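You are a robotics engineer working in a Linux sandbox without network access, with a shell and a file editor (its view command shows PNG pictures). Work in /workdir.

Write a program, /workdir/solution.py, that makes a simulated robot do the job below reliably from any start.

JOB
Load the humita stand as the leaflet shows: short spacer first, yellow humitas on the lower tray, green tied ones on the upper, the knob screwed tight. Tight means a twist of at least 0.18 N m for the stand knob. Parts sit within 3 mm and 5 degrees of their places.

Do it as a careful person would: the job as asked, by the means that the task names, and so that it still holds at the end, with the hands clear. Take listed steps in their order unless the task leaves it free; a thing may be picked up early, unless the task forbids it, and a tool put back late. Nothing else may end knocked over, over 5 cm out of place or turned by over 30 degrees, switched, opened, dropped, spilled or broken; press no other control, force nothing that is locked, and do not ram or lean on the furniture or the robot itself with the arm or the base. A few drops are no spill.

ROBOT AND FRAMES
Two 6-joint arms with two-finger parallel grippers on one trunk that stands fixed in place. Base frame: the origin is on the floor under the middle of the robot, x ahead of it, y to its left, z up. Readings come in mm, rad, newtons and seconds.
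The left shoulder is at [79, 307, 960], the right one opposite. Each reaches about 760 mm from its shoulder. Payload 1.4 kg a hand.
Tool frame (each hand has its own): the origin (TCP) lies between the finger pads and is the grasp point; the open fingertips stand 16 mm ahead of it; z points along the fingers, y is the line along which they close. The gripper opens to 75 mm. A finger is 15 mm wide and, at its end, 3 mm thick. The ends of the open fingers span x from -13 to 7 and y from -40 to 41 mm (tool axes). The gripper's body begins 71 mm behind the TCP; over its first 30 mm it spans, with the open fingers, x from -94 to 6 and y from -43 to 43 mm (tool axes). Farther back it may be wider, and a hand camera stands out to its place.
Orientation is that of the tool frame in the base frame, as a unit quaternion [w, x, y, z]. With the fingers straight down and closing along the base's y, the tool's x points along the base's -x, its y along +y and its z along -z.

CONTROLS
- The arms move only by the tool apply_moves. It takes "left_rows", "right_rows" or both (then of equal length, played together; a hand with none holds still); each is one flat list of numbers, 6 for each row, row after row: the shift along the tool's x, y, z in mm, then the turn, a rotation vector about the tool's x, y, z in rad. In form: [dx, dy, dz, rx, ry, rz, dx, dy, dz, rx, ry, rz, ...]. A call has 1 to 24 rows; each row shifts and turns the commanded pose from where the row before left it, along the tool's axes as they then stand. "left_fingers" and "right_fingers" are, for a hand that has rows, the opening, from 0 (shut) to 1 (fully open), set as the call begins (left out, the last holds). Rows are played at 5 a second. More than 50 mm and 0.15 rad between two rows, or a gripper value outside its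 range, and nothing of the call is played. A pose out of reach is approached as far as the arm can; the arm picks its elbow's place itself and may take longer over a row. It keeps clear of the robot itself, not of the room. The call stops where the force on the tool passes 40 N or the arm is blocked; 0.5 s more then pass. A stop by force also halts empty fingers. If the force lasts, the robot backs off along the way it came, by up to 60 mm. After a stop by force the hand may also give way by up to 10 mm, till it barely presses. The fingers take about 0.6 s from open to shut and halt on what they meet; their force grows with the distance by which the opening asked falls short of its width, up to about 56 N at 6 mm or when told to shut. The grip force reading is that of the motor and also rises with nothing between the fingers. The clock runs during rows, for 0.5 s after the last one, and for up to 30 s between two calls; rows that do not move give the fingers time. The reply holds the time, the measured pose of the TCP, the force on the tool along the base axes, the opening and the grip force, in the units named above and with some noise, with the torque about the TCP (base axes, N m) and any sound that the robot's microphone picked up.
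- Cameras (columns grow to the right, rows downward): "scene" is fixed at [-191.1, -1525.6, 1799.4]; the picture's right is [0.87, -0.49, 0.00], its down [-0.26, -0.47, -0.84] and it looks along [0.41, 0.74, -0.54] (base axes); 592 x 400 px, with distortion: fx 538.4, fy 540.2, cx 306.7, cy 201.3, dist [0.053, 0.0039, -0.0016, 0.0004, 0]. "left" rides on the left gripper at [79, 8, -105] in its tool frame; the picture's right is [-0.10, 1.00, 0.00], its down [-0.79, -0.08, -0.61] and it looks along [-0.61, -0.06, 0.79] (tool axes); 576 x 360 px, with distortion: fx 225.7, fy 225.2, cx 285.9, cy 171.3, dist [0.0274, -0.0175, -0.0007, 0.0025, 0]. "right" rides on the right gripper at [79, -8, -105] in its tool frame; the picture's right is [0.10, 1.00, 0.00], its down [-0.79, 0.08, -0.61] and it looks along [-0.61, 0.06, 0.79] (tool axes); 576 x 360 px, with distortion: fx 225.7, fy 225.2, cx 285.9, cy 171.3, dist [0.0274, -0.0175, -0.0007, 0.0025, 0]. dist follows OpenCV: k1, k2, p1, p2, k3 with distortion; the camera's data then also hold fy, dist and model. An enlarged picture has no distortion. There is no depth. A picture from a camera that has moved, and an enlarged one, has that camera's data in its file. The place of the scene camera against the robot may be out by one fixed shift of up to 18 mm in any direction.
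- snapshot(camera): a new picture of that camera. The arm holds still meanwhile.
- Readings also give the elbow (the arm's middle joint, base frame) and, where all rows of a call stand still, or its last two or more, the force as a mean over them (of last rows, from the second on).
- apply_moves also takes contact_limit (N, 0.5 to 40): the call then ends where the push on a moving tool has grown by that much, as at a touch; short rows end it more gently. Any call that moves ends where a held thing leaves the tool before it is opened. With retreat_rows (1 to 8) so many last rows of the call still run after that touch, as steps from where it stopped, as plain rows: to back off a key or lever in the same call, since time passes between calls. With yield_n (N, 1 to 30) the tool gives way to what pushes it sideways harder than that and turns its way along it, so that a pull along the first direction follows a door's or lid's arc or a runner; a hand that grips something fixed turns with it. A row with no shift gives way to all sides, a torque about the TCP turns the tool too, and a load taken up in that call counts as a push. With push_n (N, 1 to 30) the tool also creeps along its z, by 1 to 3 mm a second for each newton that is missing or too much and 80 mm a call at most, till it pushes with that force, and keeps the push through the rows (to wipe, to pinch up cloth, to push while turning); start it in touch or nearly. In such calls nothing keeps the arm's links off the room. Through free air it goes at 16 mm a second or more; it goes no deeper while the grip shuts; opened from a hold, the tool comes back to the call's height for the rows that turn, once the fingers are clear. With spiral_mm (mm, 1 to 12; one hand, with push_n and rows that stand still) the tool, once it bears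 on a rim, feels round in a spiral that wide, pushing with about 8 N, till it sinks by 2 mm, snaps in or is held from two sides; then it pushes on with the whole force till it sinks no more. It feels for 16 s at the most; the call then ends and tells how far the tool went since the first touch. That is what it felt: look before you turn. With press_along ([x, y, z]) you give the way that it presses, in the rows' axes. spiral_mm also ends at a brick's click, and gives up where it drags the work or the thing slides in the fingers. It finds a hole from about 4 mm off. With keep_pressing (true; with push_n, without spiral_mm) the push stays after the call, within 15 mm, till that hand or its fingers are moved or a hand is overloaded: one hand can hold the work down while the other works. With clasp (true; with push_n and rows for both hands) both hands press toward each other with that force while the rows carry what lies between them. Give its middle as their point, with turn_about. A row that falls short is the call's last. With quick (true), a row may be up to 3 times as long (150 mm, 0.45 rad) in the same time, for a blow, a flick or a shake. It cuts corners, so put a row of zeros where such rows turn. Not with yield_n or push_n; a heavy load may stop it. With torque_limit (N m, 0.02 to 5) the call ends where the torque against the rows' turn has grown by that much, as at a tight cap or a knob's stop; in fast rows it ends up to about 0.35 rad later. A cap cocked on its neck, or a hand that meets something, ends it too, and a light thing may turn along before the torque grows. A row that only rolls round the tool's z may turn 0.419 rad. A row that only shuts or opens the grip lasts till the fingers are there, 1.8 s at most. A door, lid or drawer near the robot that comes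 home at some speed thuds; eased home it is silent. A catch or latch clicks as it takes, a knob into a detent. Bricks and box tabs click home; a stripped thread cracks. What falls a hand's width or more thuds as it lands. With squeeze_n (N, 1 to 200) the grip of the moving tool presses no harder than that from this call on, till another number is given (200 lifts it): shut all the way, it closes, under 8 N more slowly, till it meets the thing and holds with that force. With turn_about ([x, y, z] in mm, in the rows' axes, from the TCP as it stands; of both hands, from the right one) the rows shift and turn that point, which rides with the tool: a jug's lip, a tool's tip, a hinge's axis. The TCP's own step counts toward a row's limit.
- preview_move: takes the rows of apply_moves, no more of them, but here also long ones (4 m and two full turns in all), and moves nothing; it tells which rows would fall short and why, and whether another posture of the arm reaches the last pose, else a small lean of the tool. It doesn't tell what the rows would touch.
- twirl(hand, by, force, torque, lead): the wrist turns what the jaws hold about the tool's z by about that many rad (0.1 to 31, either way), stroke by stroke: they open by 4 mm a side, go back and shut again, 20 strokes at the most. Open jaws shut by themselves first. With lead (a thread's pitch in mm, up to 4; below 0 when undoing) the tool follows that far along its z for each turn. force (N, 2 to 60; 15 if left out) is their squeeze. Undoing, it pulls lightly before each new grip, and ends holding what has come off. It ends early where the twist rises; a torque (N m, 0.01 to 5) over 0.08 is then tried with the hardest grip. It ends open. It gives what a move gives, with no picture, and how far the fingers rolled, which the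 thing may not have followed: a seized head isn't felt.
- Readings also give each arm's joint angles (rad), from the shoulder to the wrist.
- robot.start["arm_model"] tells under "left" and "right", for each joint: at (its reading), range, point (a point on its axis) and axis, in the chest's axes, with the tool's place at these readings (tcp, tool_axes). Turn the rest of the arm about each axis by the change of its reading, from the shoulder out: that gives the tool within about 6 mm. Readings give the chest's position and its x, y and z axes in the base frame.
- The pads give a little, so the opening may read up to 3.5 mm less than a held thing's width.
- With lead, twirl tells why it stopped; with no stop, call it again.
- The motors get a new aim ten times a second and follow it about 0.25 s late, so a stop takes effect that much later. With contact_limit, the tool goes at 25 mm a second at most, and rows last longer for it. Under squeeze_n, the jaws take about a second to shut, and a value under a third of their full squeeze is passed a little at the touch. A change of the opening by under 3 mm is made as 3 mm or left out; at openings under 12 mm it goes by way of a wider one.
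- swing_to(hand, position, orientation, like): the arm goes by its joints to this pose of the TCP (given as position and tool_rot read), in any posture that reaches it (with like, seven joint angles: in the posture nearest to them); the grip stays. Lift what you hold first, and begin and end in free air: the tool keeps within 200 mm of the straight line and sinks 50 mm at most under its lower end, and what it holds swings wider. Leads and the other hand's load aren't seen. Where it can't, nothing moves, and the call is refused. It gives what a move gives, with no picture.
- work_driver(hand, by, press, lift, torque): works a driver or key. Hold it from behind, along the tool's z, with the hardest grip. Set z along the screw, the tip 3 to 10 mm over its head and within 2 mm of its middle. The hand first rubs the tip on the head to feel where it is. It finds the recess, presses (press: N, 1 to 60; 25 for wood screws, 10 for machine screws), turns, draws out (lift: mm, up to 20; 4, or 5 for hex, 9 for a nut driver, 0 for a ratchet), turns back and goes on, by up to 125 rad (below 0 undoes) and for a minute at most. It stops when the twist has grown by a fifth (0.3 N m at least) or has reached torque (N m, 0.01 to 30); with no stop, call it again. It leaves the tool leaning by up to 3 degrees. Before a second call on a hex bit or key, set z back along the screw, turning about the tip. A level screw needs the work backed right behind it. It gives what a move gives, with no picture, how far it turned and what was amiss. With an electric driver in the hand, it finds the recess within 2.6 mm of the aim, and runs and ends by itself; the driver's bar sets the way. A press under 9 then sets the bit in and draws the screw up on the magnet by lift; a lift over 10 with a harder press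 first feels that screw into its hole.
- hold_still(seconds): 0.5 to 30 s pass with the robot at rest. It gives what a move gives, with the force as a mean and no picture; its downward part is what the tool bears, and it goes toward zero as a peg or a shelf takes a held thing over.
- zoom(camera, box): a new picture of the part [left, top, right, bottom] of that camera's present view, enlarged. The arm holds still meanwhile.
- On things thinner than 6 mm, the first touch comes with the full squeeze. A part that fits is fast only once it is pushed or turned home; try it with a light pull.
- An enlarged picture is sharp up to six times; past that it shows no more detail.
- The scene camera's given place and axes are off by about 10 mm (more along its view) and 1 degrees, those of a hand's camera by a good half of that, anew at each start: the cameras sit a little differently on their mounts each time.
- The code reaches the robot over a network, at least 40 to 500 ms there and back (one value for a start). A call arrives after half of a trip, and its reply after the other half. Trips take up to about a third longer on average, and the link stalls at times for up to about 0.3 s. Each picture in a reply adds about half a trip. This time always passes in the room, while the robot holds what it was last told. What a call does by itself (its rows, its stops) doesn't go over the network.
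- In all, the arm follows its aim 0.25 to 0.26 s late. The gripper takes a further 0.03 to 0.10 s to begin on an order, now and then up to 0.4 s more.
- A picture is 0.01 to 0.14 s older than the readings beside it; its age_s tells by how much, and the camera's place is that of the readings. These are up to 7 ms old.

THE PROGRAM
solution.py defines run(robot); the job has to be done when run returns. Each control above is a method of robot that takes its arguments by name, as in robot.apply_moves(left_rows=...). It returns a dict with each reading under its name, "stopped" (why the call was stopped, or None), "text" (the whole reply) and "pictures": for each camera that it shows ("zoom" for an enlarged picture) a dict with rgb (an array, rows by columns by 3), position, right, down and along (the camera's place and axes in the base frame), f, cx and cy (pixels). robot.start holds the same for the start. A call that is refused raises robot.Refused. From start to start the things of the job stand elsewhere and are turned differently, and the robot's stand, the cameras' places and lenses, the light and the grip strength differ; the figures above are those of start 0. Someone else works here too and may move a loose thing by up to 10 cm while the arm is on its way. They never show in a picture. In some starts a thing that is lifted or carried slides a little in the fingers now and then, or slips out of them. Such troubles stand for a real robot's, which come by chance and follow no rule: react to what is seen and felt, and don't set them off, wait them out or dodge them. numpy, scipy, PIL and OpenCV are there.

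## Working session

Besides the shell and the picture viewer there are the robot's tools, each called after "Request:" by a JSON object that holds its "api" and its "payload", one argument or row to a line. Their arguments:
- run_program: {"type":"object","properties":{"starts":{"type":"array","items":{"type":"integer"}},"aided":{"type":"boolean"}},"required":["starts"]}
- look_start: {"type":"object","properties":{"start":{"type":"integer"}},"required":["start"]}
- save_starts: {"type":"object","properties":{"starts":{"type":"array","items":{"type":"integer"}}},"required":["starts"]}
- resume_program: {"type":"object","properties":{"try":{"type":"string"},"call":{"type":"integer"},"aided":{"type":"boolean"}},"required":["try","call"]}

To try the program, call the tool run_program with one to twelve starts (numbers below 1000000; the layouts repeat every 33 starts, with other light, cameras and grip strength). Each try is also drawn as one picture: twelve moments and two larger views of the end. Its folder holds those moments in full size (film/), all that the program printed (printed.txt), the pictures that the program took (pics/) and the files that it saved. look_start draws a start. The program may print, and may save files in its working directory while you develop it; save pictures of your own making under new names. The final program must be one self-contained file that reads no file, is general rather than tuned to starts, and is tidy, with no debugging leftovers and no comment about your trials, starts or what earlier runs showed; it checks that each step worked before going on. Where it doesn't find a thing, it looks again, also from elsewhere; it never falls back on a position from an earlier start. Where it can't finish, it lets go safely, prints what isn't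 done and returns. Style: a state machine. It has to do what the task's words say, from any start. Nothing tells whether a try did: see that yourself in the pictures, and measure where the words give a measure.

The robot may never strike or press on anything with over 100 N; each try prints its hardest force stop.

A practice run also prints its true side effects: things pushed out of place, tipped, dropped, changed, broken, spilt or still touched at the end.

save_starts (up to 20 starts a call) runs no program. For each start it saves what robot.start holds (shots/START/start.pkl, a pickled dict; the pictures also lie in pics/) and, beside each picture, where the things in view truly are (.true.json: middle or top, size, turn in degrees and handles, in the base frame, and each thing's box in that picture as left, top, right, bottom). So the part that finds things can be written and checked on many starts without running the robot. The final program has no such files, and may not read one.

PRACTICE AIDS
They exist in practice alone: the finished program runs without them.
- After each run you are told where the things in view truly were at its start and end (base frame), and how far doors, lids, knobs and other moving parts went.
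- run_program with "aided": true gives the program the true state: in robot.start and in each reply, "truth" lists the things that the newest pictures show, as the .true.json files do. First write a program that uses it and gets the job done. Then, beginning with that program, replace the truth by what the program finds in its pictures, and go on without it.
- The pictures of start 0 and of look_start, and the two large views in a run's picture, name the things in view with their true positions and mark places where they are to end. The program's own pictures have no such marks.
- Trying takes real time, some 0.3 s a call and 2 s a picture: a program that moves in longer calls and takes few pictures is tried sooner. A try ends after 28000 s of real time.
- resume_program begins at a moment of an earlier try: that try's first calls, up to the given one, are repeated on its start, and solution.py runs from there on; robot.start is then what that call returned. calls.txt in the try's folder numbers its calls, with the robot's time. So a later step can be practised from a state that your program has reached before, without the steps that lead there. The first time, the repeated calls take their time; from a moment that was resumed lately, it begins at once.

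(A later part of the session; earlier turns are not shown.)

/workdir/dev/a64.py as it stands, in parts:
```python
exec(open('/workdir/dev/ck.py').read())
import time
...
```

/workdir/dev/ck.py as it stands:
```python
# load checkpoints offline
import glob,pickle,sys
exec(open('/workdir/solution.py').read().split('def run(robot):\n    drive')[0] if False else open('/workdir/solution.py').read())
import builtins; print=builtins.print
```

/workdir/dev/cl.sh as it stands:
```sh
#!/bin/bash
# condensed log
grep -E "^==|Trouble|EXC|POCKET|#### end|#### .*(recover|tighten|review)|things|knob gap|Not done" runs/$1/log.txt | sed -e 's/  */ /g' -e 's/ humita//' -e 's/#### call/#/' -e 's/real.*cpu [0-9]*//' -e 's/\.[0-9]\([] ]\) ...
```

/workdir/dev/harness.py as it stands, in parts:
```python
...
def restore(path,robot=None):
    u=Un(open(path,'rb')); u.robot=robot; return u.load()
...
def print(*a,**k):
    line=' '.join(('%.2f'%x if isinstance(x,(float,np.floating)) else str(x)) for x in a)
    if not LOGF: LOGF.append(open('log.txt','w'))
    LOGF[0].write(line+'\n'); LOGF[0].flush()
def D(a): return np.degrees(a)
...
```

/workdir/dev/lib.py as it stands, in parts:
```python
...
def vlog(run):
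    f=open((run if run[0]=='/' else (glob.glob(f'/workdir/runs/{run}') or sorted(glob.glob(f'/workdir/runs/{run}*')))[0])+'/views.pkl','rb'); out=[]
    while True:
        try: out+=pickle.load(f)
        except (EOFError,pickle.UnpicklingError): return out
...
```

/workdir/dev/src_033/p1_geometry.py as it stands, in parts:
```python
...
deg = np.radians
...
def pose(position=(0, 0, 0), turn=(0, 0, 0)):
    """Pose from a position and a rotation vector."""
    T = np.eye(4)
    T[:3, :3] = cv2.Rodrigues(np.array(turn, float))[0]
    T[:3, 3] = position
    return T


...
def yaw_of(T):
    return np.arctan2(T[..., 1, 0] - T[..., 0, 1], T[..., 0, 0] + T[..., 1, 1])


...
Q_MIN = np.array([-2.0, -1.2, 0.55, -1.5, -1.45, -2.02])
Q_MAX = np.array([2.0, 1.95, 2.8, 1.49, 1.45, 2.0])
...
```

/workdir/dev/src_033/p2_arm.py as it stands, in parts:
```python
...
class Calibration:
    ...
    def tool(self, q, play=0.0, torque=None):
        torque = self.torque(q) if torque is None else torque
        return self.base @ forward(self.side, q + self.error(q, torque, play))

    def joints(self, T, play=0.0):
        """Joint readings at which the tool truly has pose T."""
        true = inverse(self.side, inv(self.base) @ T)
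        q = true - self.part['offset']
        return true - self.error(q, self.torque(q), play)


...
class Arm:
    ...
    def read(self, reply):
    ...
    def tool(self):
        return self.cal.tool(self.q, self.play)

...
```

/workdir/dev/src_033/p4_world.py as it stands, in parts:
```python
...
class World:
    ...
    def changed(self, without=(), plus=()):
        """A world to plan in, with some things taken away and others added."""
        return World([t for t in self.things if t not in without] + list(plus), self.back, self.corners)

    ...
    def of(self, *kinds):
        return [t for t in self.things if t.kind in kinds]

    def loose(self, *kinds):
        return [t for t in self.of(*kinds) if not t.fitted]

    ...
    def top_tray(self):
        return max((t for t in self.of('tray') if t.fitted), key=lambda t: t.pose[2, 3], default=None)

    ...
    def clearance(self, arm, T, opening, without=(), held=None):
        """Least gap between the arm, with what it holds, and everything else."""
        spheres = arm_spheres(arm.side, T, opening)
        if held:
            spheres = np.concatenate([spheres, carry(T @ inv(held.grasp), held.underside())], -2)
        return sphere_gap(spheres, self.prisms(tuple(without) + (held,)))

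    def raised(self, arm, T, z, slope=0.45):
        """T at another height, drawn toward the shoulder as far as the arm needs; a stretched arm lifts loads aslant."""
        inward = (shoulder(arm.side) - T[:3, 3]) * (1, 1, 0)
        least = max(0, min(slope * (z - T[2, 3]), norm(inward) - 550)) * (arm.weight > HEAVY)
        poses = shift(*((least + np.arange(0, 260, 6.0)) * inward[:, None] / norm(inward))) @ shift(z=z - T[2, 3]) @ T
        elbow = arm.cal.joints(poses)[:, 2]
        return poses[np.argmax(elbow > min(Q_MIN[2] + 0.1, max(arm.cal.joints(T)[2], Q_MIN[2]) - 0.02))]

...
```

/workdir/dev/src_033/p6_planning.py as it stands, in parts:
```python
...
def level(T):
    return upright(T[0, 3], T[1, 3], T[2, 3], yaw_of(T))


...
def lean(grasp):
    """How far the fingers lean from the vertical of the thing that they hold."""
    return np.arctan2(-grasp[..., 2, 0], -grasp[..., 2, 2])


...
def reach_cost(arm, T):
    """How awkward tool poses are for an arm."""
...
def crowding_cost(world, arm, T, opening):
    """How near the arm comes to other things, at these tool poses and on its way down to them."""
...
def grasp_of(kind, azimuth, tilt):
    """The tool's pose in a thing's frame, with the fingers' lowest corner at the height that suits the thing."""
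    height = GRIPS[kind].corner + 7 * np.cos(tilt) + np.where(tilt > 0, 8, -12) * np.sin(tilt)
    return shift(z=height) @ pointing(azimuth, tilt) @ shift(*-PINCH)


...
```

```bash
cd /workdir; cat src/p4*
```

```text
# ---------------------------------------------------------------- things, and the room they take

ROD_TOP = 146.0
HUMITAS = ('yellow humita', 'green humita')
SPACERS = ('short spacer', 'long spacer')
SMALL = HUMITAS + SPACERS + ('knob',)
COUNTS = {'board': 2, 'tray': 2, 'foot': 1, 'yellow humita': 4, 'green humita': 4, 'knob': 1, 'long spacer': 1,
          'short spacer': 1}
# Upright prisms with rounded corners: half length, half width, radius, height.
SHAPES = {'foot': [(0, 0, 70, 10), (0, 0, 7.5, ROD_TOP)], 'tray': [(0, 0, 119, 11), (0, 0, 14, 30)],
          'short spacer': [(0, 0, 12, 22)], 'long spacer': [(0, 0, 12, 36)], 'knob': [(0, 0, 18, 33)],
          'yellow humita': [(35, 12, 10, 25)], 'green humita': [(35, 12, 10, 25)], 'board': [(160, 52.5, 0, 6)]}
POCKETS = spin(2, np.arange(4) * np.pi / 2) @ upright(74.5, 0, TRAY_FLOOR, np.pi / 2)
FENCES = [(0, -26, 30, 1.25), (0, 26, 30, 1.25), (-48.5, 0, 1.25, 15), (48.5, 0, 1.25, 15)]     # middle, half sizes
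TABLE_PRISM = (0, 0, 0, 5000, 5000, 0, TABLE)
BODY_PRISMS = [(0, 0, 0, 150, 435, 0, 855), (60, 300, 0, 0, 0, 55, 990), (60, -300, 0, 0, 0, 55, 990)]


class Thing:
    """A loose thing; its pose has the origin in the middle of its underside."""

    def __init__(self, kind, T):
        self.kind, self.pose = kind, T
        self.height = SHAPES[kind][-1][3]
        self.grasp = None       # the tool's pose in the thing's frame, while it is held
        self.fitted = False     # whether it has its place on the stand
        self.tries = 0          # how often it has been laid in a pocket, or turned on the rod

    @property
    def xy(self):
        return self.pose[:2, 3]

    def prisms(self, T=None):
        """Rows of x, y, yaw, half length, half width, radius, top."""
        T = self.pose if T is None else T
        return [(T[0, 3], T[1, 3], yaw_of(T), a, b, r, T[2, 3] + h) for a, b, r, h in SHAPES[self.kind]]

    @property
    def on_table(self):
        return self.pose[2, 3] < TABLE + 10

    def rim(self, z=0.0, grow=0.0):
        """Points round its footprint, in its own frame."""
        a, b, r, _ = SHAPES[self.kind][0]
        points = ring(r + grow + 1e-3, z, 12 if r < 30 else 36) @ spin(2, 0.01)[:3, :3]
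        points[:, :2] += np.sign(points[:, :2]) * (a, b)
        return np.vstack([points, (points + np.roll(points, 1, 0)) / 2]) if a else points

    def hull(self, margin=0.0, T=None):
        """Points round its body, in the base frame."""
        points = np.vstack([self.rim(0, margin), self.rim(min(self.height, 36), margin)])
        return apply(self.pose if T is None else T, points)

    def underside(self):
        """Spheres (x, y, z, radius) that stand for it while it is carried."""
        rim = self.rim()
        scales = np.arange(1, 0, -20 / norm(rim[0]))
        points = np.vstack([rim * s for s in scales])
        return np.c_[points, np.zeros(len(points))]


def side_gap(x, y, prism):
    """Level distance of points from a prism; negative inside."""
    px, py, yaw, length, width, radius = map(float, prism[:6])
    dx, dy = x - px, y - py
    if not length:
        return np.sqrt(dx * dx + dy * dy) - radius
    c, s = float(np.cos(yaw)), float(np.sin(yaw))
    u, v = np.abs(dx * c + dy * s) - length, np.abs(dy * c - dx * s) - width
    return np.sqrt(np.maximum(u, 0) ** 2 + np.maximum(v, 0) ** 2) + np.minimum(np.maximum(u, v), 0) - radius


def side_gaps(points, prisms):
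    """Level distance of each point from the nearest prism."""
    x, y = (np.array(points[..., k], 'f4') for k in range(2))
    return functools.reduce(np.minimum, (side_gap(x, y, prism) for prism in prisms), np.full(x.shape, np.inf, 'f4'))


def gaps(points, prisms, far=100.0):
    """Distance of each point from the nearest prism, as far as it is less than far."""
    x, y, z = (np.array(points[..., k], 'f4') for k in range(3))
    least, low, high = np.full(x.shape, far, 'f4'), (x.min(), y.min()), (x.max(), y.max())
    lowest = z.min()
    for prism in prisms:
        if (lowest < prism[6] + far and norm(np.clip(prism[:2], low, high) - prism[:2])
                < np.hypot(prism[3], prism[4]) + prism[5] + far):
            side, above = side_gap(x, y, prism), z - float(prism[6])
            least = np.minimum(least, np.sqrt(np.maximum(side, 0) ** 2 + np.maximum(above, 0) ** 2)
                               + np.minimum(np.maximum(side, above), 0))
    return least


def sphere_gap(spheres, prisms):
    """Least gap between a set of spheres and the prisms."""
    return (gaps(spheres, prisms) - spheres[..., 3]).min(-1)


def hidden(eye, points, prisms):
    """Whether the line of sight from an eye to each point passes through one of the prisms."""
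    way = eye[..., None, :] - points
    return gaps(points[:, None] + np.geomspace(0.003, 0.9, 60)[:, None] * way[..., None, :], prisms, 2).min(-1) < 1


def carry(T, spheres):
    centres = apply(T, spheres[:, :3])
    return np.concatenate([centres, np.broadcast_to(spheres[:, 3:], centres.shape[:-1] + (1,))], -1)


# A finger's cross-sections: z, its edge at -x, its thickness.
FINGER = np.array([(16, -13, 3), (8, -17, 5), (0, -23, 7), (-10, -31, 10), (-20, -40, 13), (-35, -55, 17),
                   (-50, -70, 21), (-62, -94, 23)], float)


def finger_points(opening, side):
    return np.array([(x, side * (opening / 2 + y), z) for z, back, thick in FINGER
                     for x, y in ((7, 0), (7, thick), ((7 + back) / 2, thick), (back, thick / 2), (back, 0))])


@functools.lru_cache(64)
def hand_spheres(side, opening):
    fingers = np.vstack([finger_points(opening, 1), finger_points(opening, -1)])
    body = [(x, y, -78, 15) for x in (-82, -57, -32, -7) for y in (-30, -10, 10, 30)]
    motor = [(-44, 0, z, 30) for z in (-110, -140)]
    camera = [(x, 4 * SIGN[side], -122, 9) for x in (5, 25, 45, 62)] + [(90, 8 * SIGN[side], -121, 19)]
    return np.vstack([np.c_[fingers, np.zeros(len(fingers))], body, motor, camera])


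def arm_spheres(side, T, opening):
    """Spheres that cover hand, wrist and forearm at these tool poses."""
    frames = chain(side, inverse(side, T))
    return np.concatenate([carry(T, hand_spheres(side, opening)),
                           carry(frames[4], np.array([(-55, 0, 0, 36), (0, 0, 0, 36)], float)),
                           carry(frames[2], np.array([(0, 0, z, 42) for z in (100, 150, 200, FORE)]))], -2)


def body_gap(side, q):
    """Gap between the hand and the robot's own body, as the robot reckons it from its readings."""
    return sphere_gap(carry(forward(side, q), hand_spheres(side, 75)[-17:]), BODY_PRISMS)


class World:
    """What is known of the table: its things and how far back it is free."""

    def __init__(self, things=(), back=520.0, corners=None):
        self.things, self.back, self.corners = list(things), back, corners

    def changed(self, without=(), plus=()):
        """A world to plan in, with some things taken away and others added."""
        return World([t for t in self.things if t not in without] + list(plus), self.back, self.corners)

    def inside_table(self, points):
        """How far points lie inside the table top's edges."""
        along = np.roll(self.corners, -1, 0) - self.corners
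        inward = along[:, ::-1] * (1, -1) / norm(along, axis=1, keepdims=True)
        inward *= np.sign(((self.corners.mean(0) - self.corners) * inward).sum(1, keepdims=True))
        return (points[..., :2] @ inward.T - (self.corners * inward).sum(1)).min(-1)

    def support(self, kind, T):
        """Height at which a thing rests here, and whether it lies aslant on a board's edge."""
        boards, tray = [b.prisms()[0] for b in self.of('board')], self.top_tray()
        if tray and kind in SMALL and norm(T[:2, 3] - tray.xy) < 112 and T[2, 3] > TABLE + 20:
            return apply(tray.pose, apply(inv(tray.pose), T[:3, 3]) * (1, 1, 0) + TRAY_FLOOR * UP)[2], True
        if kind == 'board' or not boards:
            return TABLE, False
        rim = Thing(kind, T).rim(grow=-4)
        share = (side_gaps(apply(T, np.vstack([rim, 0.6 * rim, 0.3 * rim])), boards) < 0).mean()
        if kind not in HUMITAS:
            return TABLE + 6 * (share > 0.5), False
        return TABLE + min(6, 40 * share, 2.5 + 6 * share), 0 < share < 0.7

    def of(self, *kinds):
        return [t for t in self.things if t.kind in kinds]

    def loose(self, *kinds):
        return [t for t in self.of(*kinds) if not t.fitted]

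    @property
    def begun(self):
        return any(t.fitted for t in self.things)

    def on_stand(self):
        return [t for t in self.things if t.kind == 'foot' or not t.on_table]

    def top_tray(self):
        return max((t for t in self.of('tray') if t.fitted), key=lambda t: t.pose[2, 3], default=None)

    def move_stand(self, T):
        """Give the foot a new pose, and all that it carries with it."""
        move = T @ inv(self.of('foot')[0].pose)
        for thing in self.on_stand():
            thing.pose = move @ thing.pose

    def move_top_tray(self, T):
        """Give the top tray a new pose; the stand beneath shifts with it, and what lies on it also turns."""
        tray = self.top_tray()
        self.move_stand(shift(*T[:2, 3] - tray.xy) @ self.of('foot')[0].pose)
        move, floor = T @ inv(tray.pose), tray.pose[2, 3] - 10
        for thing in [tray] + [t for t in self.of(*HUMITAS) if t.pose[2, 3] > floor]:
            thing.pose = move @ thing.pose

    def prisms(self, without=()):
        room = [TABLE_PRISM, *BODY_PRISMS, (self.back + 525, 0, 0, 500, 2000, 0, TABLE + 70),
                (self.back + 560, 0, 0, 500, 2000, 0, 1500)]
        return room + [p for t in self.things if t not in without for p in t.prisms()]

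    def clearance(self, arm, T, opening, without=(), held=None):
        """Least gap between the arm, with what it holds, and everything else."""
        spheres = arm_spheres(arm.side, T, opening)
        if held:
            spheres = np.concatenate([spheres, carry(T @ inv(held.grasp), held.underside())], -2)
        return sphere_gap(spheres, self.prisms(tuple(without) + (held,)))

    def raised(self, arm, T, z, slope=0.45):
        """T at another height, drawn toward the shoulder as far as the arm needs; a stretched arm lifts loads aslant."""
        inward = (shoulder(arm.side) - T[:3, 3]) * (1, 1, 0)
        least = max(0, min(slope * (z - T[2, 3]), norm(inward) - 550)) * (arm.weight > HEAVY)
        poses = shift(*((least + np.arange(0, 260, 6.0)) * inward[:, None] / norm(inward))) @ shift(z=z - T[2, 3]) @ T
        elbow = arm.cal.joints(poses)[:, 2]
        return poses[np.argmax(elbow > min(Q_MIN[2] + 0.1, max(arm.cal.joints(T)[2], Q_MIN[2]) - 0.02))]

    def route(self, arm, T, margin=16.0):
        """Joint waypoints to T: up, across and down, as low as is safe."""
        start, width = arm.tool, max(arm.width, arm.opening)
        ends = self.clearance(arm, np.array([start, T]), width, held=arm.held)
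        across = np.r_[np.zeros(4), np.ones(24), np.zeros(5)][:, None]
        for share, slope, z in itertools.product((1, 0.5), (0.45, 0), np.arange(min(start[2, 3], T[2, 3]), 1120, 15)):
            a, b = self.raised(arm, start, max(z, start[2, 3]), slope), self.raised(arm, T, max(z, T[2, 3]), 0)
            q = arm.cal.joints(np.array([start + (a - start) * k / 5 for k in range(1, 6)]
                                        + [b + (T - b) * k / 5 for k in range(6)]))
            path = np.clip(np.vstack([q[:4], np.linspace(q[4], q[5], 24), q[6:]]), Q_MIN - 0.02, Q_MAX + 0.02)
            poses = arm.cal.tool(path)
            way = norm(poses[:, None, :3, 3] - [start[:3, 3], T[:3, 3]], axis=2)
            need = np.minimum(margin, (ends - 1.5 + 0.5 * way * across).min(1))
            if (self.clearance(arm, poses, width, held=arm.held) > share * need).all():
                return path
        raise Trouble('no free way for the %s arm' % arm.side)

    def barriers(self, T):
        """Prisms of the fences, the hub and the rod, if they may hide a part of a thing at this pose."""
        tray = self.top_tray()
        if not tray or T[2, 3] < tray.pose[2, 3] - 10:
            return []
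        fences = [(*apply(P, (x, y, 0))[:2], yaw_of(P), a, b, 0, apply(P, (x, y, 8))[2])
                  for P in tray.pose @ POCKETS for x, y, a, b in FENCES]
        return fences + [t.prisms()[-1] for t in [tray] + self.of('foot') if norm(t.xy - T[:2, 3]) > 20]

    def viewpoint(self, arm, target, distance, steep, turn=0.0, without=(), spread=15.0):
        """Tool pose from which the camera sees a point above the fingers, and the cost of that compromise.

        Best is the given distance and elevation, from the side of the shoulder turned by turn."""
        bearing = heading(target - shoulder(arm.side))
        far, rise, side, ahead = grid(distance * np.array([0.8, 1, 1.25, 1.6]), deg(np.arange(20, 81, 10)),
                                      deg(np.arange(-75, 76, 15)), deg([11, 18, 25]))
        turned = pointing(bearing + side, np.pi / 2 - rise - ahead)
        eye = target - far[:, None] * np.c_[np.cos(rise) * np.cos(bearing + side),
                                            np.cos(rise) * np.sin(bearing + side), -np.sin(rise)]
        poses = shift(*(eye - apply(turned, [arm.cal.mount[:3, 3]])[:, 0]).T) @ turned
        q = arm.cal.joints(poses)
        cost = (np.abs(np.log(far / distance)) * 2 + np.abs(rise - steep) * 2 + np.abs(side - turn) * 1.5
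                + np.abs(ahead - deg(18)) + norm(q - arm.q, axis=1) * 0.15 + 100 * (joint_room(q) < 0.05)
                + 100 * (body_gap(arm.side, q) < 15))
        best = np.argsort(cost)[:120]
        points = target + ring(spread, 0, 8)
        seen = apply(inv(poses[best] @ arm.cal.mount), points)
        prisms = [p for t in self.things if t not in without for p in t.prisms()] + BODY_PRISMS
        lost = hidden(eye[best], points, prisms) | (seen[..., 1] < -0.7 * seen[..., 2])
        cost = cost[best] + 100 * (self.clearance(arm, poses[best], 75, held=arm.held) < 20) + 4 * lost.mean(1)
        return poses[best[cost.argmin()]], cost.min()
```

```bash
cd /workdir; dev/cl.sh 034_start66 330 | head -44 | cut -c1-330; grep -n -A14 "== green humita right tilt 5 cost" runs/034_start66/log.txt | cut -c1-400; ls runs/034_start66/ck* | tr '\n' ' ' | sed 's/runs.034_start66.//g'
```

```text
 things bo(477,-396) bo(473,110) tr(690,150) tr(694,-518) fo(717,-107) ye(429,260) ye(467,-8) ye(472,147) ye(469,70) gr(464,-579) gr(559,-278) gr(481,-434) gr(423,-143) kn(574,-124) lo(558,-197) sh(565,-53) missing [] spot None
== aside green right tilt 10 cost 0 from [ 422 -142 739] to [ 470. -345. 746.] yaw -15
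== aside yellow left tilt 15 cost 0 from [466 -8 745] to [530. 300. 740.] yaw 0
== aside long spacer right tilt 25 cost 0 from [ 558 -197. 739] to [ 560. -360. 740.] yaw -30
== aside short spacer right tilt 40 cost 0 from [564 -52 739] to [395. -30. 740.] yaw 0
== aside knob right tilt 30 cost 0 from [ 574. -124 739] to [560. 0. 740.] yaw 15
== foot right tilt 60 cost 0 from [ 717 -107 739] to [ 442. -152. 740.] yaw -23
Trouble: the hand does not get to the foot
# 221 t=356  recover
 things bo(477,-396) bo(473,110) tr(690,150) tr(694,-518) fo(717,-107) ye(526,299) ye(472,147) ye(429,260) ye(469,70) gr(464,-579) gr(558,-278) gr(469,-347) gr(480,-434) kn(560,0) lo(560,-362) sh(395,-30) missing [] spot [ 442. -152.]
== foot right tilt 55 cost 0 from [ 717 -107 739] to [ 442. -152. 740.] yaw -23
== short spacer left tilt 40 cost 0 from [395 -30 739] to [ 443 -151 754. ] yaw -3
== tray left tilt 45 cost 0 from [689 150 740] to [ 443 -153 776. ] yaw -61
== yellow right tilt 25 cost 0 from [469 69 746] to [ 506 -116 779] yaw 119
 POCKET [-0 -0] 0.13 share 0.15
== yellow right tilt 45 cost 0 from [471 147 746] to [ 477 -218 779] yaw 29
 POCKET [ 0 -0] 0.59 share 0.25
== yellow left tilt 30 cost 0 from [526 299. 739] to [404 -87 779] yaw 29
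 POCKET [-1 1] 0.17 share 0.78
== yellow right tilt 10 cost 0 from [408. -89 779] to [405 -88 779] yaw 29
 POCKET [ 0 -0] 0.56 share 0.25
== yellow left tilt 30 cost 0 from [429. 260 745] to [ 377 -189 778] yaw 119
 POCKET [0 0] 0.26 share 0.11
# 498 t=778  review
 POCKET [ 0 -0] 0.47 share 0.22
 POCKET [0 0] 0.55 share 0.16
 POCKET [-2. 1] -1.37 share 0.77
 POCKET [-0 -0] -0.17 share 0.16
== long spacer right tilt 25 cost 0 from [ 560 -362 739] to [ 442 -152 806. ] yaw 29
== tray right tilt 45 cost 0 from [ 693 -518 740] to [ 442 -152 842. ] yaw 29
== green right tilt 15 cost 0 from [ 469 -346 745] to [ 507 -116 845] yaw 119
 POCKET [0 0] 0.23 share 0.29
== green right tilt 10 cost 0 from [ 480 -434 746] to [ 477 -218. 845] yaw 29
 POCKET [ 0 -0] 0.75 share 0.26
== green right tilt 10 cost 0 from [ 463 -579 743] to [405 -87 845] yaw -151
 POCKET [-0 -0] 0.08 share 0.24
== green right tilt 5 cost 2 from [ 558 -278 740] to [ 377 -189 844] yaw -61
Trouble: no free way for the right arm
# 653 t=1007  recover
 things bo(477,-396) bo(473,110) tr*(442,-153) tr*(442,-153) fo*(442,-153) ye*(406,-88) ye*(478,-218) ye*(377,-187) ye*(508,-118) gr*(406,-88) gr*(507,-116) gr*(480,-218) lo*(442,-153) sh*(442,-153) gr(554,-277) kn(560,0) missing [] spot [ 442 -153]
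Trouble: no way to move the green
# 693 t=1056  recover
 things bo(477,-396) bo(473,110) tr*(442,-154) tr*(442,-154) fo*(442,-154) ye*(405,-88) ye*(478,-218) ye*(377,-187) ye*(508,-118) gr*(406,-88) gr*(506,-116) gr*(479,-218) lo*(442,-154) sh*(442,-154) gr(555,-276) kn(560,0) missing [] spot [ 442 -153]
Trouble: no way to move the green
271:== green humita right tilt 5 cost 2.2 from [ 558.5 -278.2  740.7] to [ 377.1 -189.5  844.7] yaw -61
272-  meas 646 [-0.5  1.  -0.6] [ 0.  -0.7 -1.1] 1.00
273-  anchor moved 648 [ 1.   0.1 -1.6] dt 0.80
274-  meas 649 [-0.7 -0.1  0. ] [-0.  -0.1 -0.2] 1.00
275-  gripped 651 43.40 6.80 [-4.1  0.  -1. ] [ 0.1  0.7 -0. ]
276-  inhand 653 [-1.3 -0.1  1.7] [0.  1.2 0.2]  [100.   62.9] w 43.40 tilt [4]
277-Trouble: no free way for the right arm
278-#### call 653 t=1007 real 1706 cpu 77 recover
279-#### call 659 t=1016 real 1724 cpu 77 survey
280-  tray 687 [ 0.  -0.1  0.1] [0.1 0.1 0.1] 115 z 101.5 tilt 0.1
281-  tray 689 [-0.4 -0.   0. ] [ 0.  0. -0.] 114 z 101.6 tilt 0.2
282-  tray 691 [0.6 0.1 0. ] [ 0.  -0.1  0. ] 116 z 101.6 tilt 0.1
283-  tray 693 [ 0.1 -0.2  0.2] [-0.1 -0.   0. ] 117 z 101.9 tilt 0.1
284-  things bo(477,-396) bo(473,110) tr*(442,-153) tr*(442,-153) fo*(442,-153) ye*(406,-88) ye*(478,-218) ye*(377,-187) ye*(508,-118) gr*(406,-88) gr*(507,-116) gr*(480,-218) lo*(442,-153) sh*(442,-153) gr(554,-277) kn(560,0) missing [] spot [ 442.1 -153.1]
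285-#### call 693 t=1056 real 1786 cpu 80 choose
ck_0000.pkl ck_0079.pkl ck_0104.pkl ck_0116.pkl ck_0125.pkl ck_0136.pkl ck_0145.pkl ck_0155.pkl ck_0164.pkl ck_0174.pkl ck_0183.pkl ck_0193.pkl ck_0204.pkl ck_0221.pkl ck_0223.pkl ck_0248.pkl ck_0262.pkl ck_0275.pkl ck_0290.pkl ck_0308.pkl ck_0322.pkl ck_0341.pkl ck_0354.pkl ck_0369.pkl ck_0378.pkl ck_0394.pkl ck_0405.pkl ck_0434.pkl ck_0449.pkl ck_0468.pkl ck_0478.pkl ck_0498.pkl ck_0514.pkl ck_0520.pkl ck_0534.pkl ck_0548.pkl ck_0565.pkl ck_0578.pkl ck_0587.pkl ck_0600.pkl ck_0610.pkl ck_0622.pkl ck_0631.pkl ck_0644.pkl ck_0653.pkl ck_0659.pkl ck_0693.pkl ck_0695.pkl ck_0729.pkl ck_0731.pkl ck_0765.pkl ck_0767.pkl ck_0801.pkl ck_0803.pkl ck_0837.pkl ck_0839.pkl ck_0873.pkl ck_0875.pkl ck_0909.pkl ck_0911.pkl ck_0945.pkl ck_0947.pkl ck_0981.pkl ck_0983.pkl ck_1017.pkl ck_1019.pkl ck_1053.pkl ck_1055.pkl ck_1089.pkl ck_1091.pkl ck_1125.pkl 
```

```bash
cd /workdir; dev/cl.sh 034_start79 330 | head -34 | cut -c1-300; cat dev/a65.py; cat dev/lay.py; cat dev/mocks.sh
```

```text
 things bo(508,127) bo(518,-413) tr(737,109) tr(725,-499) fo(730,-225) ye(483,-41) ye(505,111) ye(522,304) ye(513,188) gr(519,-294) gr(521,-558) gr(515,-451) gr(517,-372) kn(581,-176) lo(792,-114) sh(696,-96) missing [] spot None
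== aside yellow left tilt 25 cost 1 from [482 -40 743] to [485. 390. 740.] yaw -165
Trouble: the yellow is not where it was
# 105 t=199  recover
 things bo(511,152) bo(518,-413) tr(736,110) tr(725,-499) fo(730,-224) ye(521,305) ye(505,111) ye(512,188) ye(501,-139) gr(519,-295) gr(521,-558) gr(517,-373) gr(515,-451) kn(582,-175) lo(792,-114) sh(696,-96) missing [] spot [ 490. -112.]
== aside yellow right tilt 30 cost 1 from [ 501. -139 739] to [ 635. -330. 740.] yaw -15
== aside knob right tilt 25 cost 1 from [ 581 -175 740. ] to [ 455. -630. 740.] yaw -60
== foot right tilt 55 cost 0 from [ 729 -224 739] to [490. -96. 740.] yaw -17
== short spacer right tilt 50 cost 0 from [695 -95 739] to [487 -95 754. ] yaw -3
== tray left tilt 55 cost 2 from [736 109 740] to [488 -96. 776. ] yaw -18
== yellow right tilt 30 cost 0 from [ 634 -330 739] to [ 558. -119 779. ] yaw 71
 POCKET [-0 0] -0.22 share 0.28
== yellow left tilt 25 cost 0 from [521. 304 745] to [511 -25. 779. ] yaw -18
 POCKET [-0 0] -1.92 share 0.38
== yellow left tilt 40 cost 0 from [504 111 745] to [ 465 -167 780] yaw 162
 POCKET [-0 0] -1.61 share 0.35
== yellow left tilt 20 cost 0 from [512 187 745] to [417 -73 779] yaw 72
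 POCKET [-2. -1] 0.45 share 0.73
== yellow right tilt 10 cost 0 from [416 -70 779. ] to [417 -73 779] yaw 72
 POCKET [ 0. -1] 0.85 share 0.48
# 394 t=721  review
 POCKET [ 0 -0. ] -1.28 share 0.26
 POCKET [-0 0] 0.42 share 0.27
 POCKET [ 0 -1] 0.99 share 0.51
 POCKET [-0 -0. ] -0.15 share 0.23
Trouble: no way to move the long spacer
# 417 t=759  recover
 things bo(511,152) bo(518,-413) tr*(487,-95) fo*(487,-95) ye*(510,-24) ye*(464,-166) ye*(415,-72) ye*(558,-119) sh*(487,-95) tr(724,-499) gr(519,-294) gr(521,-558) gr(517,-372) gr(515,-451) kn(453,-629) lo(792,-114) missing [] spot [487 -96]
Trouble: no way to move the long spacer
# 452 t=809  recover
 things bo(511,152) bo(518,-413) tr*(488,-95) fo*(488,-95) ye*(510,-24) ye*(464,-165) ye*(416,-72) ye*(558,-119) sh*(488,-95) tr(725,-499) gr(519,-294) gr(521,-558) gr(517,-372) gr(515,-450) kn(453,-629) lo(792,-114) missing [] spot [487 -95]
Trouble: no way to move the long spacer
# 488 t=865  recover
 things bo(511,152) bo(518,-413) tr*(488,-95) fo*(488,-95) ye*(511,-24) ye*(465,-166) ye*(416,-72) ye*(559,-119) sh*(488,-95) tr(725,-499) gr(519,-294) gr(521,-558) gr(517,-372) gr(515,-451) kn(453,-630) lo(792,-114) missing [] spot [487 -95]
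__name__='x'
exec(open('/workdir/dev/lay.py').read())
import time
class FA:
    def __init__(s,side,far=0):
        s.side=side; x=np.zeros(len(Calibration.SPREAD)); x[3]=-far/15; s.cal=Calibration(side,x); s.held=None; s.weight=0; s.failures=[]
    reaches=Arm.reaches
TR=[]
_n=Plan.next
def nx(s):
    try: r=_n(s)
    except Trouble as e: TR.append('!'+str(e)); raise
    t,f=r; TR.append(f"{'' if f else '~'}{t.thing.kind[:2]}{t.arm.side[0].upper()}{'SWEEP%.0f'%remoteness(t.target[:2,3]) if isinstance(t,Sweep) else ''}:{t.cost:.1f}"); return r
Plan.next=nx
_r=rehearse
def rehearse(w,arms,spot,limit):
    TR.clear(); t0=time.time(); c=_r(w,arms,spot,limit); print('  ',spot[:2,3],'%.0f %.1fs'%(c,time.time()-t0),' '.join(TR),flush=True); return c
for n in map(int,sys.argv[2:]):
    print(n); choose_spot(layout(n),[FA('right',float(sys.argv[1])),FA('left',float(sys.argv[1]))])
exec(open('/workdir/dev/lib.py').read())
NAMES={'steamer stand foot':'foot','steamer tray':'tray','short spacer':'short spacer','long spacer':'long spacer','stand knob':'knob','cheese humita':'yellow humita','sweet humita':'green humita','cheese humita board':'board','sweet humita board':'board'}
def layout(n):
    seen={}
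    for f in glob.glob('/workdir/shots/%d/pics/*.true.json'%n):
        for t in json.load(open(f))['things']:
            if t['name'] in NAMES: seen[t['name'],tuple(t['centre'])]=t
    w=World([Thing(NAMES[t['name']],upright(*t['centre'][:2],TABLE,deg(t['yaw']))) for t in seen.values()])
    for t in w.things:
        if t.kind!='foot': t.pose[2,3]=w.support(t.kind,t.pose)[0]
    B=np.mean([t.xy for t in w.of('board')],0); w.corners=np.array([(B[0]-100,B[1]-720),(B[0]+700,B[1]-720),(B[0]+700,B[1]+720),(B[0]-100,B[1]+720)])
    w.back=max([t.xy[0] + SHAPES[t.kind][0][2] for t in w.things] + [520])
    return w
def plot(w,extra=()):
    im=np.full((380,760,3),255,'u1'); P=lambda p:np.c_[380-p[:,1]/2,440-p[:,0]/2].astype('i4')
    for t in w.things:
        cv2.polylines(im,[cv2.convexHull(P(apply(t.pose,t.rim())))],True,{'y':(200,170,0),'g':(0,150,0),'k':(0,0,0),'l':(255,0,0),'s':(255,0,255)}.get(t.kind[0],(120,120,120)),1)
    for s in SIGN:
        cv2.polylines(im,[P(ring(720,0,200)+shoulder(s))],True,(160,160,255),1)
    for e in extra: cv2.polylines(im,[P(np.array(e))],False,(0,0,255),1)
    return im
if __name__=='__main__':
    for n in range(33):
        w=layout(n); print(n,' '.join('%s(%.0f,%.0f)r%.0f'%(t.kind[:2],*t.xy,min(norm(t.xy-shoulder(s)[:2]) for s in SIGN)) for t in w.things if min(norm(t.xy-shoulder(s)[:2]) for s in SIGN)>655),end=' | ')
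    save(tile([plot(layout(n)) for n in (4,13)],2,640,320))
#!/bin/bash
# dev/mocks.sh "layouts" slip moves
cd /workdir; echo $1 | tr ' ' '\n' | OMP_NUM_THREADS=1 xargs -P2 -I{} python dev/mock.py {} $2 $3 2>&1 | tail -5
for l in $1; do echo "$l: $(grep -c '^==' /tmp/mock/$l/log.txt) tr $(grep -c '\*\* ' /tmp/mock/$l/log.txt) ev $(grep -E '#### (end|stack|cpu)' /tmp/mock/$l/log.txt | cut -c6- | sed -e "s/'//g" -e 's/short spacer, tray, long spacer, tray, knob/ALL/' | paste -sd' ')"; grep -E 'Trouble|EXC|Not done' /tmp/mock/$l/log.txt | cut -c1-70 | sort | uniq -c | sed 's/  */ /g;s/Trouble: //' | paste -sd';' | cut -c1-400; done
```

```bash
cd /workdir; cat > dev/a73.py <<'E'
exec(open('/workdir/dev/ck.py').read())
d=restore('runs/034_start66/ck_0653.pkl'); job=JOB=d['job']; w=job.world; arm=job.cell.active
h=arm.held; print(arm.side,h.kind,arm.tool[:3,3],D(yaw_of(h.pose)),arm.q, D(lean(h.grasp)))
tray=w.top_tray(); T=tray.pose@job.pocket@h.grasp; T=w.raised(arm,T,T[2,3]+36,0)
print(T[:3,3],arm.cal.joints(T).round(2).tolist(), w.clearance(arm,np.array([arm.tool,T]),44,held=h))
start=arm.tool
for z in range(780,1120,30):
    a,b=w.raised(arm,start,max(z,start[2,3])),w.raised(arm,T,max(z,T[2,3]),0)
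    q=arm.cal.joints(np.array([start + (a - start) * k / 5 for k in range(1, 6)]+ [b + (T - b) * k / 5 for k in range(6)]))
    path = np.clip(np.vstack([q[:4], np.linspace(q[4], q[5], 24), q[6:]]), Q_MIN - 0.02, Q_MAX + 0.02)
    c=w.clearance(arm,arm.cal.tool(path),44,held=h)
    print(z,a[:3,3],q[4].round(2).tolist(),c.round().astype(int).tolist())
d=restore('runs/034_start66/ck_0693.pkl'); job=JOB=d['job']; w=job.world
g=w.loose('green humita')[0]
for arm in job.arms:
    for az in (0,np.pi):
        G=level(g.pose)@grasp_of(g.kind,az,deg(np.arange(-20,61,10)))
        print(arm.side,az,reach_cost(arm,G),w.clearance(arm,G,53,[g]+w.of('board')), crowding_cost(w.changed([g]),arm,G,53))
E
python dev/a73.py; ls runs/034_start66/*.png runs/034_start66/film | head -20
```

```text
right green humita [ 562.2 -277.3  789.5] 3.2877622891037475 [ 0.   1.2  0.6  1.2 -0.  -0.1] 6.978764843590298
[ 378.5 -191.9  904.2] [0.26, 0.3, 1.77, 1.03, 0.11, 1.26] [11.6 22.5]
780 [ 562.2 -277.3  789.5] [0.04, 1.23, 0.63, 1.15, -0.0, -0.08] [12, 12, 12, 12, 12, 2, -7, -16, -25, -34, -40, -33, -27, -22, -21, -22, -22, -19, -15, -11, -7, -3, 0, 3, 6, 8, 14, 23, 23, 23, 23, 23, 23]
810 [ 556.2 -277.6  810. ] [0.04, 1.17, 0.68, 1.17, -0.0, -0.08] [11, 10, 10, 9, 8, -1, -10, -19, -29, -32, -27, -22, -22, -21, -22, -20, -16, -13, -9, -6, -2, 0, 3, 5, 7, 9, 14, 23, 23, 23, 23, 23, 23]
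840 [ 550.3 -277.9  840. ] [0.04, 1.11, 0.67, 1.24, -0.0, -0.08] [10, 9, 8, 7, 5, -4, -13, -19, -14, -18, -20, -19, -16, -12, -9, -7, -4, -2, 1, 3, 5, 7, 8, 9, 10, 11, 15, 23, 23, 23, 23, 23, 23]
870 [ 544.3 -278.2  870. ] [0.04, 1.08, 0.62, 1.32, -0.0, -0.08] [10, 8, 6, 4, 3, -1, 3, -2, -8, -5, -3, 0, 2, 4, 6, 7, 9, 10, 11, 12, 13, 13, 14, 14, 13, 13, 16, 23, 23, 23, 23, 23, 23]
900 [ 532.3 -278.7  900. ] [0.04, 1.0, 0.64, 1.37, -0.0, -0.08] [8, 5, 3, 3, 21, 14, 12, 14, 15, 16, 18, 19, 19, 20, 20, 20, 21, 19, 18, 20, 20, 19, 18, 17, 16, 15, 17, 23, 23, 23, 23, 23, 23]
930 [ 520.3 -279.2  930. ] [0.05, 0.95, 0.63, 1.44, -0.0, -0.08] [7, 3, 0, 20, 40, 40, 41, 43, 44, 45, 46, 47, 47, 47, 47, 44, 42, 41, 41, 41, 41, 40, 39, 40, 41, 41, 40, 42, 37, 33, 29, 25, 23]
960 [ 502.3 -280.   960. ] [0.05, 0.85, 0.67, 1.49, -0.0, -0.08] [5, 0, 17, 35, 58, 58, 58, 58, 58, 58, 58, 58, 58, 58, 58, 58, 58, 58, 58, 58, 58, 58, 58, 58, 58, 58, 58, 58, 58, 48, 39, 30, 23]
990 [ 484.3 -280.9  990. ] [0.05, 0.79, 0.67, 1.56, -0.0, -0.08] [4, -2, 21, 57, 58, 58, 58, 58, 58, 58, 58, 58, 58, 58, 58, 58, 58, 58, 58, 58, 58, 58, 58, 58, 58, 58, 58, 58, 58, 58, 49, 34, 23]
1020 [ 466.3 -281.7 1020. ] [0.05, 0.74, 0.62, 1.65, -0.0, -0.08] [2, 7, 36, 58, 58, 58, 58, 58, 58, 58, 58, 58, 58, 58, 58, 58, 58, 58, 58, 58, 58, 58, 58, 58, 58, 58, 58, 58, 58, 58, 58, 39, 23]
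1050 [ 442.4 -282.8 1050. ] [0.05, 0.67, 0.62, 1.73, -0.0, -0.08] [0, 11, 54, 58, 58, 58, 58, 58, 58, 58, 58, 58, 58, 58, 58, 58, 58, 58, 58, 58, 58, 58, 58, 58, 58, 58, 58, 58, 58, 58, 58, 45, 23]
1080 [ 412.4 -284.1 1080. ] [0.05, 0.58, 0.64, 1.81, -0.0, -0.08] [-2, 14, 58, 58, 58, 58, 58, 58, 58, 58, 58, 58, 58, 58, 58, 58, 58, 58, 58, 58, 58, 58, 58, 58, 58, 58, 58, 58, 58, 58, 58, 50, 23]
1110 [ 376.4 -285.7 1110. ] [0.05, 0.47, 0.66, 1.89, -0.0, -0.08] [-4, 27, 58, 58, 58, 58, 58, 58, 58, 58, 58, 58, 58, 58, 58, 58, 58, 58, 58, 58, 58, 58, 58, 58, 58, 58, 58, 58, 58, 58, 58, 56, 23]
right 0 [1073.5 1057.8 1043.7    0.     0.     0.     0.     0.     0. ] [  9.9   9.9   6.3  -2.7 -10.7 -17.4 -22.8 -26.7 -29.4] [   0.     0.     1.  1004.7 1010.2 1016.5 1022.5 1027.6 1031.3]
right 3.141592653589793 [1024.  1024.  1024.  1024.1 1068.4 1082.  1096.6 1111.7 1126.9] [-33.2 -32.9 -25.  -14.7  -8.4  -0.1   9.9   9.9 -12.5] [1037.2 1036.7 1025.3 1013.8 1008.4 1003.3    0.3    0.  1011.7]
left 0 [1224.2 1222.7 1171.8 1144.3 1128.6 1114.7 1102.4 1091.8 1082.7] [-86.1 -81.8 -56.4 -39.5 -12.4 -17.4 -22.8 -26.7 -29.4] [1003.1    0.     1.  1004.7 1011.6 1016.5 1022.5 1027.6 1031.3]
left 3.141592653589793 [1107.1 1118.4 1132.  1148.1 1177.5 1214.5 1228.9 1275.9 1273.6] [-33.2 -32.9 -25.  -43.  -54.6 -84.7 -75.9 -50.4 -69.4] [1037.2 1036.7 1025.3 1013.8 1008.4 1003.3 1007.7 1069.1 1115.9]
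runs/034_start66/film.png

runs/034_start66/film:
00_0s.png
01_42s.png
02_96s.png
03_147s.png
04_250s.png
05_399s.png
06_556s.png
07_846s.png
08_990s.png
09_1161s.png
10_1436s.png
11_1606s.png
```

```bash
cd /workdir; cat > dev/a74.py <<'E'
exec(open('/workdir/dev/lib.py').read())
run,x,y=sys.argv[1],float(sys.argv[2]),float(sys.argv[3]); last=None
for d in vlog(run):
    for t in d['truth'] or []:
        if 'humita' in t['name'] and 'board' not in t['name'] and np.hypot(t['centre'][0]-x,t['centre'][1]-y)<20:
            s=(t['name'][:3],t['centre'],t['yaw'],t.get('tilt'))
            tr=[(u['centre'],u['yaw']) for u in d['truth'] if 'tray' in u['name'] and np.hypot(u['centre'][0]-x,u['centre'][1]-y)<100]
            if (s,tr)!=last: print(d['n'],d['side'][0],d['who'][:3],s,tr)
            last=(s,tr)
E
python dev/a74.py 034_start66 379 -191 | cut -c1-200 | head -30; awk '/== yellow humita left tilt 30 cost .* from \[429/,/== long spacer/' runs/034_start66/log.txt | cut -c1-170
```

```text
482 l ['inspect', '_', 'new'] ('che', [376.0, -193.0, 827.0], -61.0, 1) [([446.0, -155.0, 791.0], 119.0)]
490 l ['sight_top_tray', '_', 'new'] ('che', [381.0, -188.0, 796.0], -60.0, 5) [([446.0, -155.0, 791.0], 119.0)]
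493 l ['sight_top_tray', '_', 'new'] ('che', [379.0, -190.0, 796.0], -61.0, 5) [([446.0, -155.0, 791.0], 119.0)]
497 l ['sight_top_tray', '_', 'new'] ('che', [379.0, -191.0, 795.0], -61.0, 5) [([446.0, -155.0, 791.0], 119.0)]
568 r ['inspect', '_', 'new'] ('che', [379.0, -191.0, 795.0], -61.0, 5) [([446.0, -155.0, 791.0], 119.0), ([441.0, -158.0, 904.0], 29.0)]
578 r ['sight_top_tray', '_', 'new'] ('che', [379.0, -191.0, 795.0], -61.0, 5) [([446.0, -155.0, 791.0], 119.0), ([445.0, -155.0, 857.0], 29.0)]
599 r ['sight_top_tray', '_', 'new'] ('che', [379.0, -191.0, 795.0], -61.0, 5) [([446.0, -155.0, 791.0], 119.0), ([446.0, -155.0, 857.0], 29.0)]
621 r ['sight_top_tray', '_', 'new'] ('che', [379.0, -191.0, 795.0], -61.0, 5) [([446.0, -155.0, 791.0], 119.0), ([446.0, -155.0, 858.0], 29.0)]
643 r ['sight_top_tray', '_', 'new'] ('che', [379.0, -191.0, 796.0], -61.0, 5) [([446.0, -155.0, 791.0], 119.0), ([446.0, -155.0, 857.0], 29.0)]
649 r ['remeasure', '_', 'new'] ('che', [379.0, -191.0, 796.0], -61.0, 5) [([446.0, -155.0, 791.0], 119.0), ([446.0, -155.0, 857.0], 30.0)]
== yellow humita left tilt 30 cost 0.3 from [429.  260.5 745.5] to [ 377.1 -189.4  778.9] yaw 119
  meas 471 [ 0.1 -0.5  0.6] [1.4 0.  0.5] 1.00
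  meas 474 [ 0.6 -1.3 -0.8] [-3.3  0.9  0.7] 1.00
  gripped 476 43.10 7.70 [0.  0.1 0.1] [ 0.4  0.  -0. ]
  inhand 478 [-0.4  0.8 -1.1] [-0.1  1.4  0.5]  [100.   71.4] w 43.10 tilt []
  inhand 482 [-0.5  0.1  0.2] [ 0.   0.7 -0. ]  [100.   71.4] w 43.10 tilt [1]
  tray 483 [0.4 2.1 1.4] [-0.1  0.2  0.2] 68 z 37.0 tilt 0.2
  unsettled 487 [-1.   1.7 -2.6] [0.3 0.6 0.1] q [-0.97, 1.13, 0.77, 0.77, 0.07, 0.09] lag [  4.2  30.5 -33.9  22.7   9.1  -6. ]
  tray 490 [ 0.7 -2.2  0.3] [-0.1 -0.1 -0.3] 54 z 37.3 tilt 0.3
  tray 493 [ 0.1 -0.1  0. ] [ 0. -0.  0.] 53 z 37.3 tilt 0.3
  release [0.7 0.2 4.1] [ 0.9  0.2 -0.1]
  tray 497 [-0.6 -0.1 -0.5] [0.2 0.1 0. ] 71 z 36.9 tilt 0.1
  meas 498 [-1.  -0.3  0.6] [-0.7 -2.3  0.4] 1.00
  POCKET [0.3 0.1] 0.26 share 0.11
#### call 498 t=778 real 1306 cpu 70 choose
#### call 498 t=778 real 1306 cpu 70 review
  tray 501 [ 1.1 -0.2 -1.3] [ 0.1 -0.1 -0.2] 80 z 35.6 tilt 0.1
  meas 502 [ 0.1 -0.  -0. ] [-0.6  0.5 -0.1] 1.00
  POCKET [ 0.4 -0.5] 0.47 share 0.22
  tray 504 [-4.1  0.4 -0.1] [-0.2  0.2  0.6] 84 z 35.5 tilt 0.2
  meas 505 [-0.3  1.1  0.3] [ 4.   2.  -0.1] 1.00
  POCKET [0.1 0.5] 0.55 share 0.16
  tray 507 [2.3 0.1 0.4] [ 0.1 -0.1 -0.3] 101 z 35.9 tilt 0.1
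  meas 508 [ 1.9 -1.4 -0.4] [-0.3 -0.1 -1.4] 1.00
  tray 510 [-0.  -0.2 -0.1] [-0.   0.1  0. ] 103 z 35.8 tilt 0.0
  meas 511 [0.3 0.2 0.1] [ 1.2  1.9 -0.3] 1.00
  POCKET [-2.   1.3] -1.37 share 0.77
  tray 513 [-0.2 -0.4 -0.5] [-0.3 -0.   0. ] 48 z 35.3 tilt 0.3
  meas 514 [-0.1  0.   0. ] [ 0.5  0.6 -0.3] 1.00
  POCKET [-0.5 -0.1] -0.17 share 0.16
#### call 514 t=800 real 1341 cpu 71 square_tray
  edges 518 [ 0.2  0.9 -0.3] [-0.   0.   0.1] 0.43
  tray 520 [ 0.1 -0.3  0.4] [ 0.3  0.  -0.1] 93 z 35.7 tilt 0.0
#### call 520 t=812 real 1358 cpu 72 choose
  edges 524 [-0.3  0.1 -0.2] [-0.   0.   0.1] 0.44
== long spacer right tilt 25 cost 0.0 from [ 560.1 -362.4  739.8] to [ 442.1 -152.9  806. ] yaw 29
```

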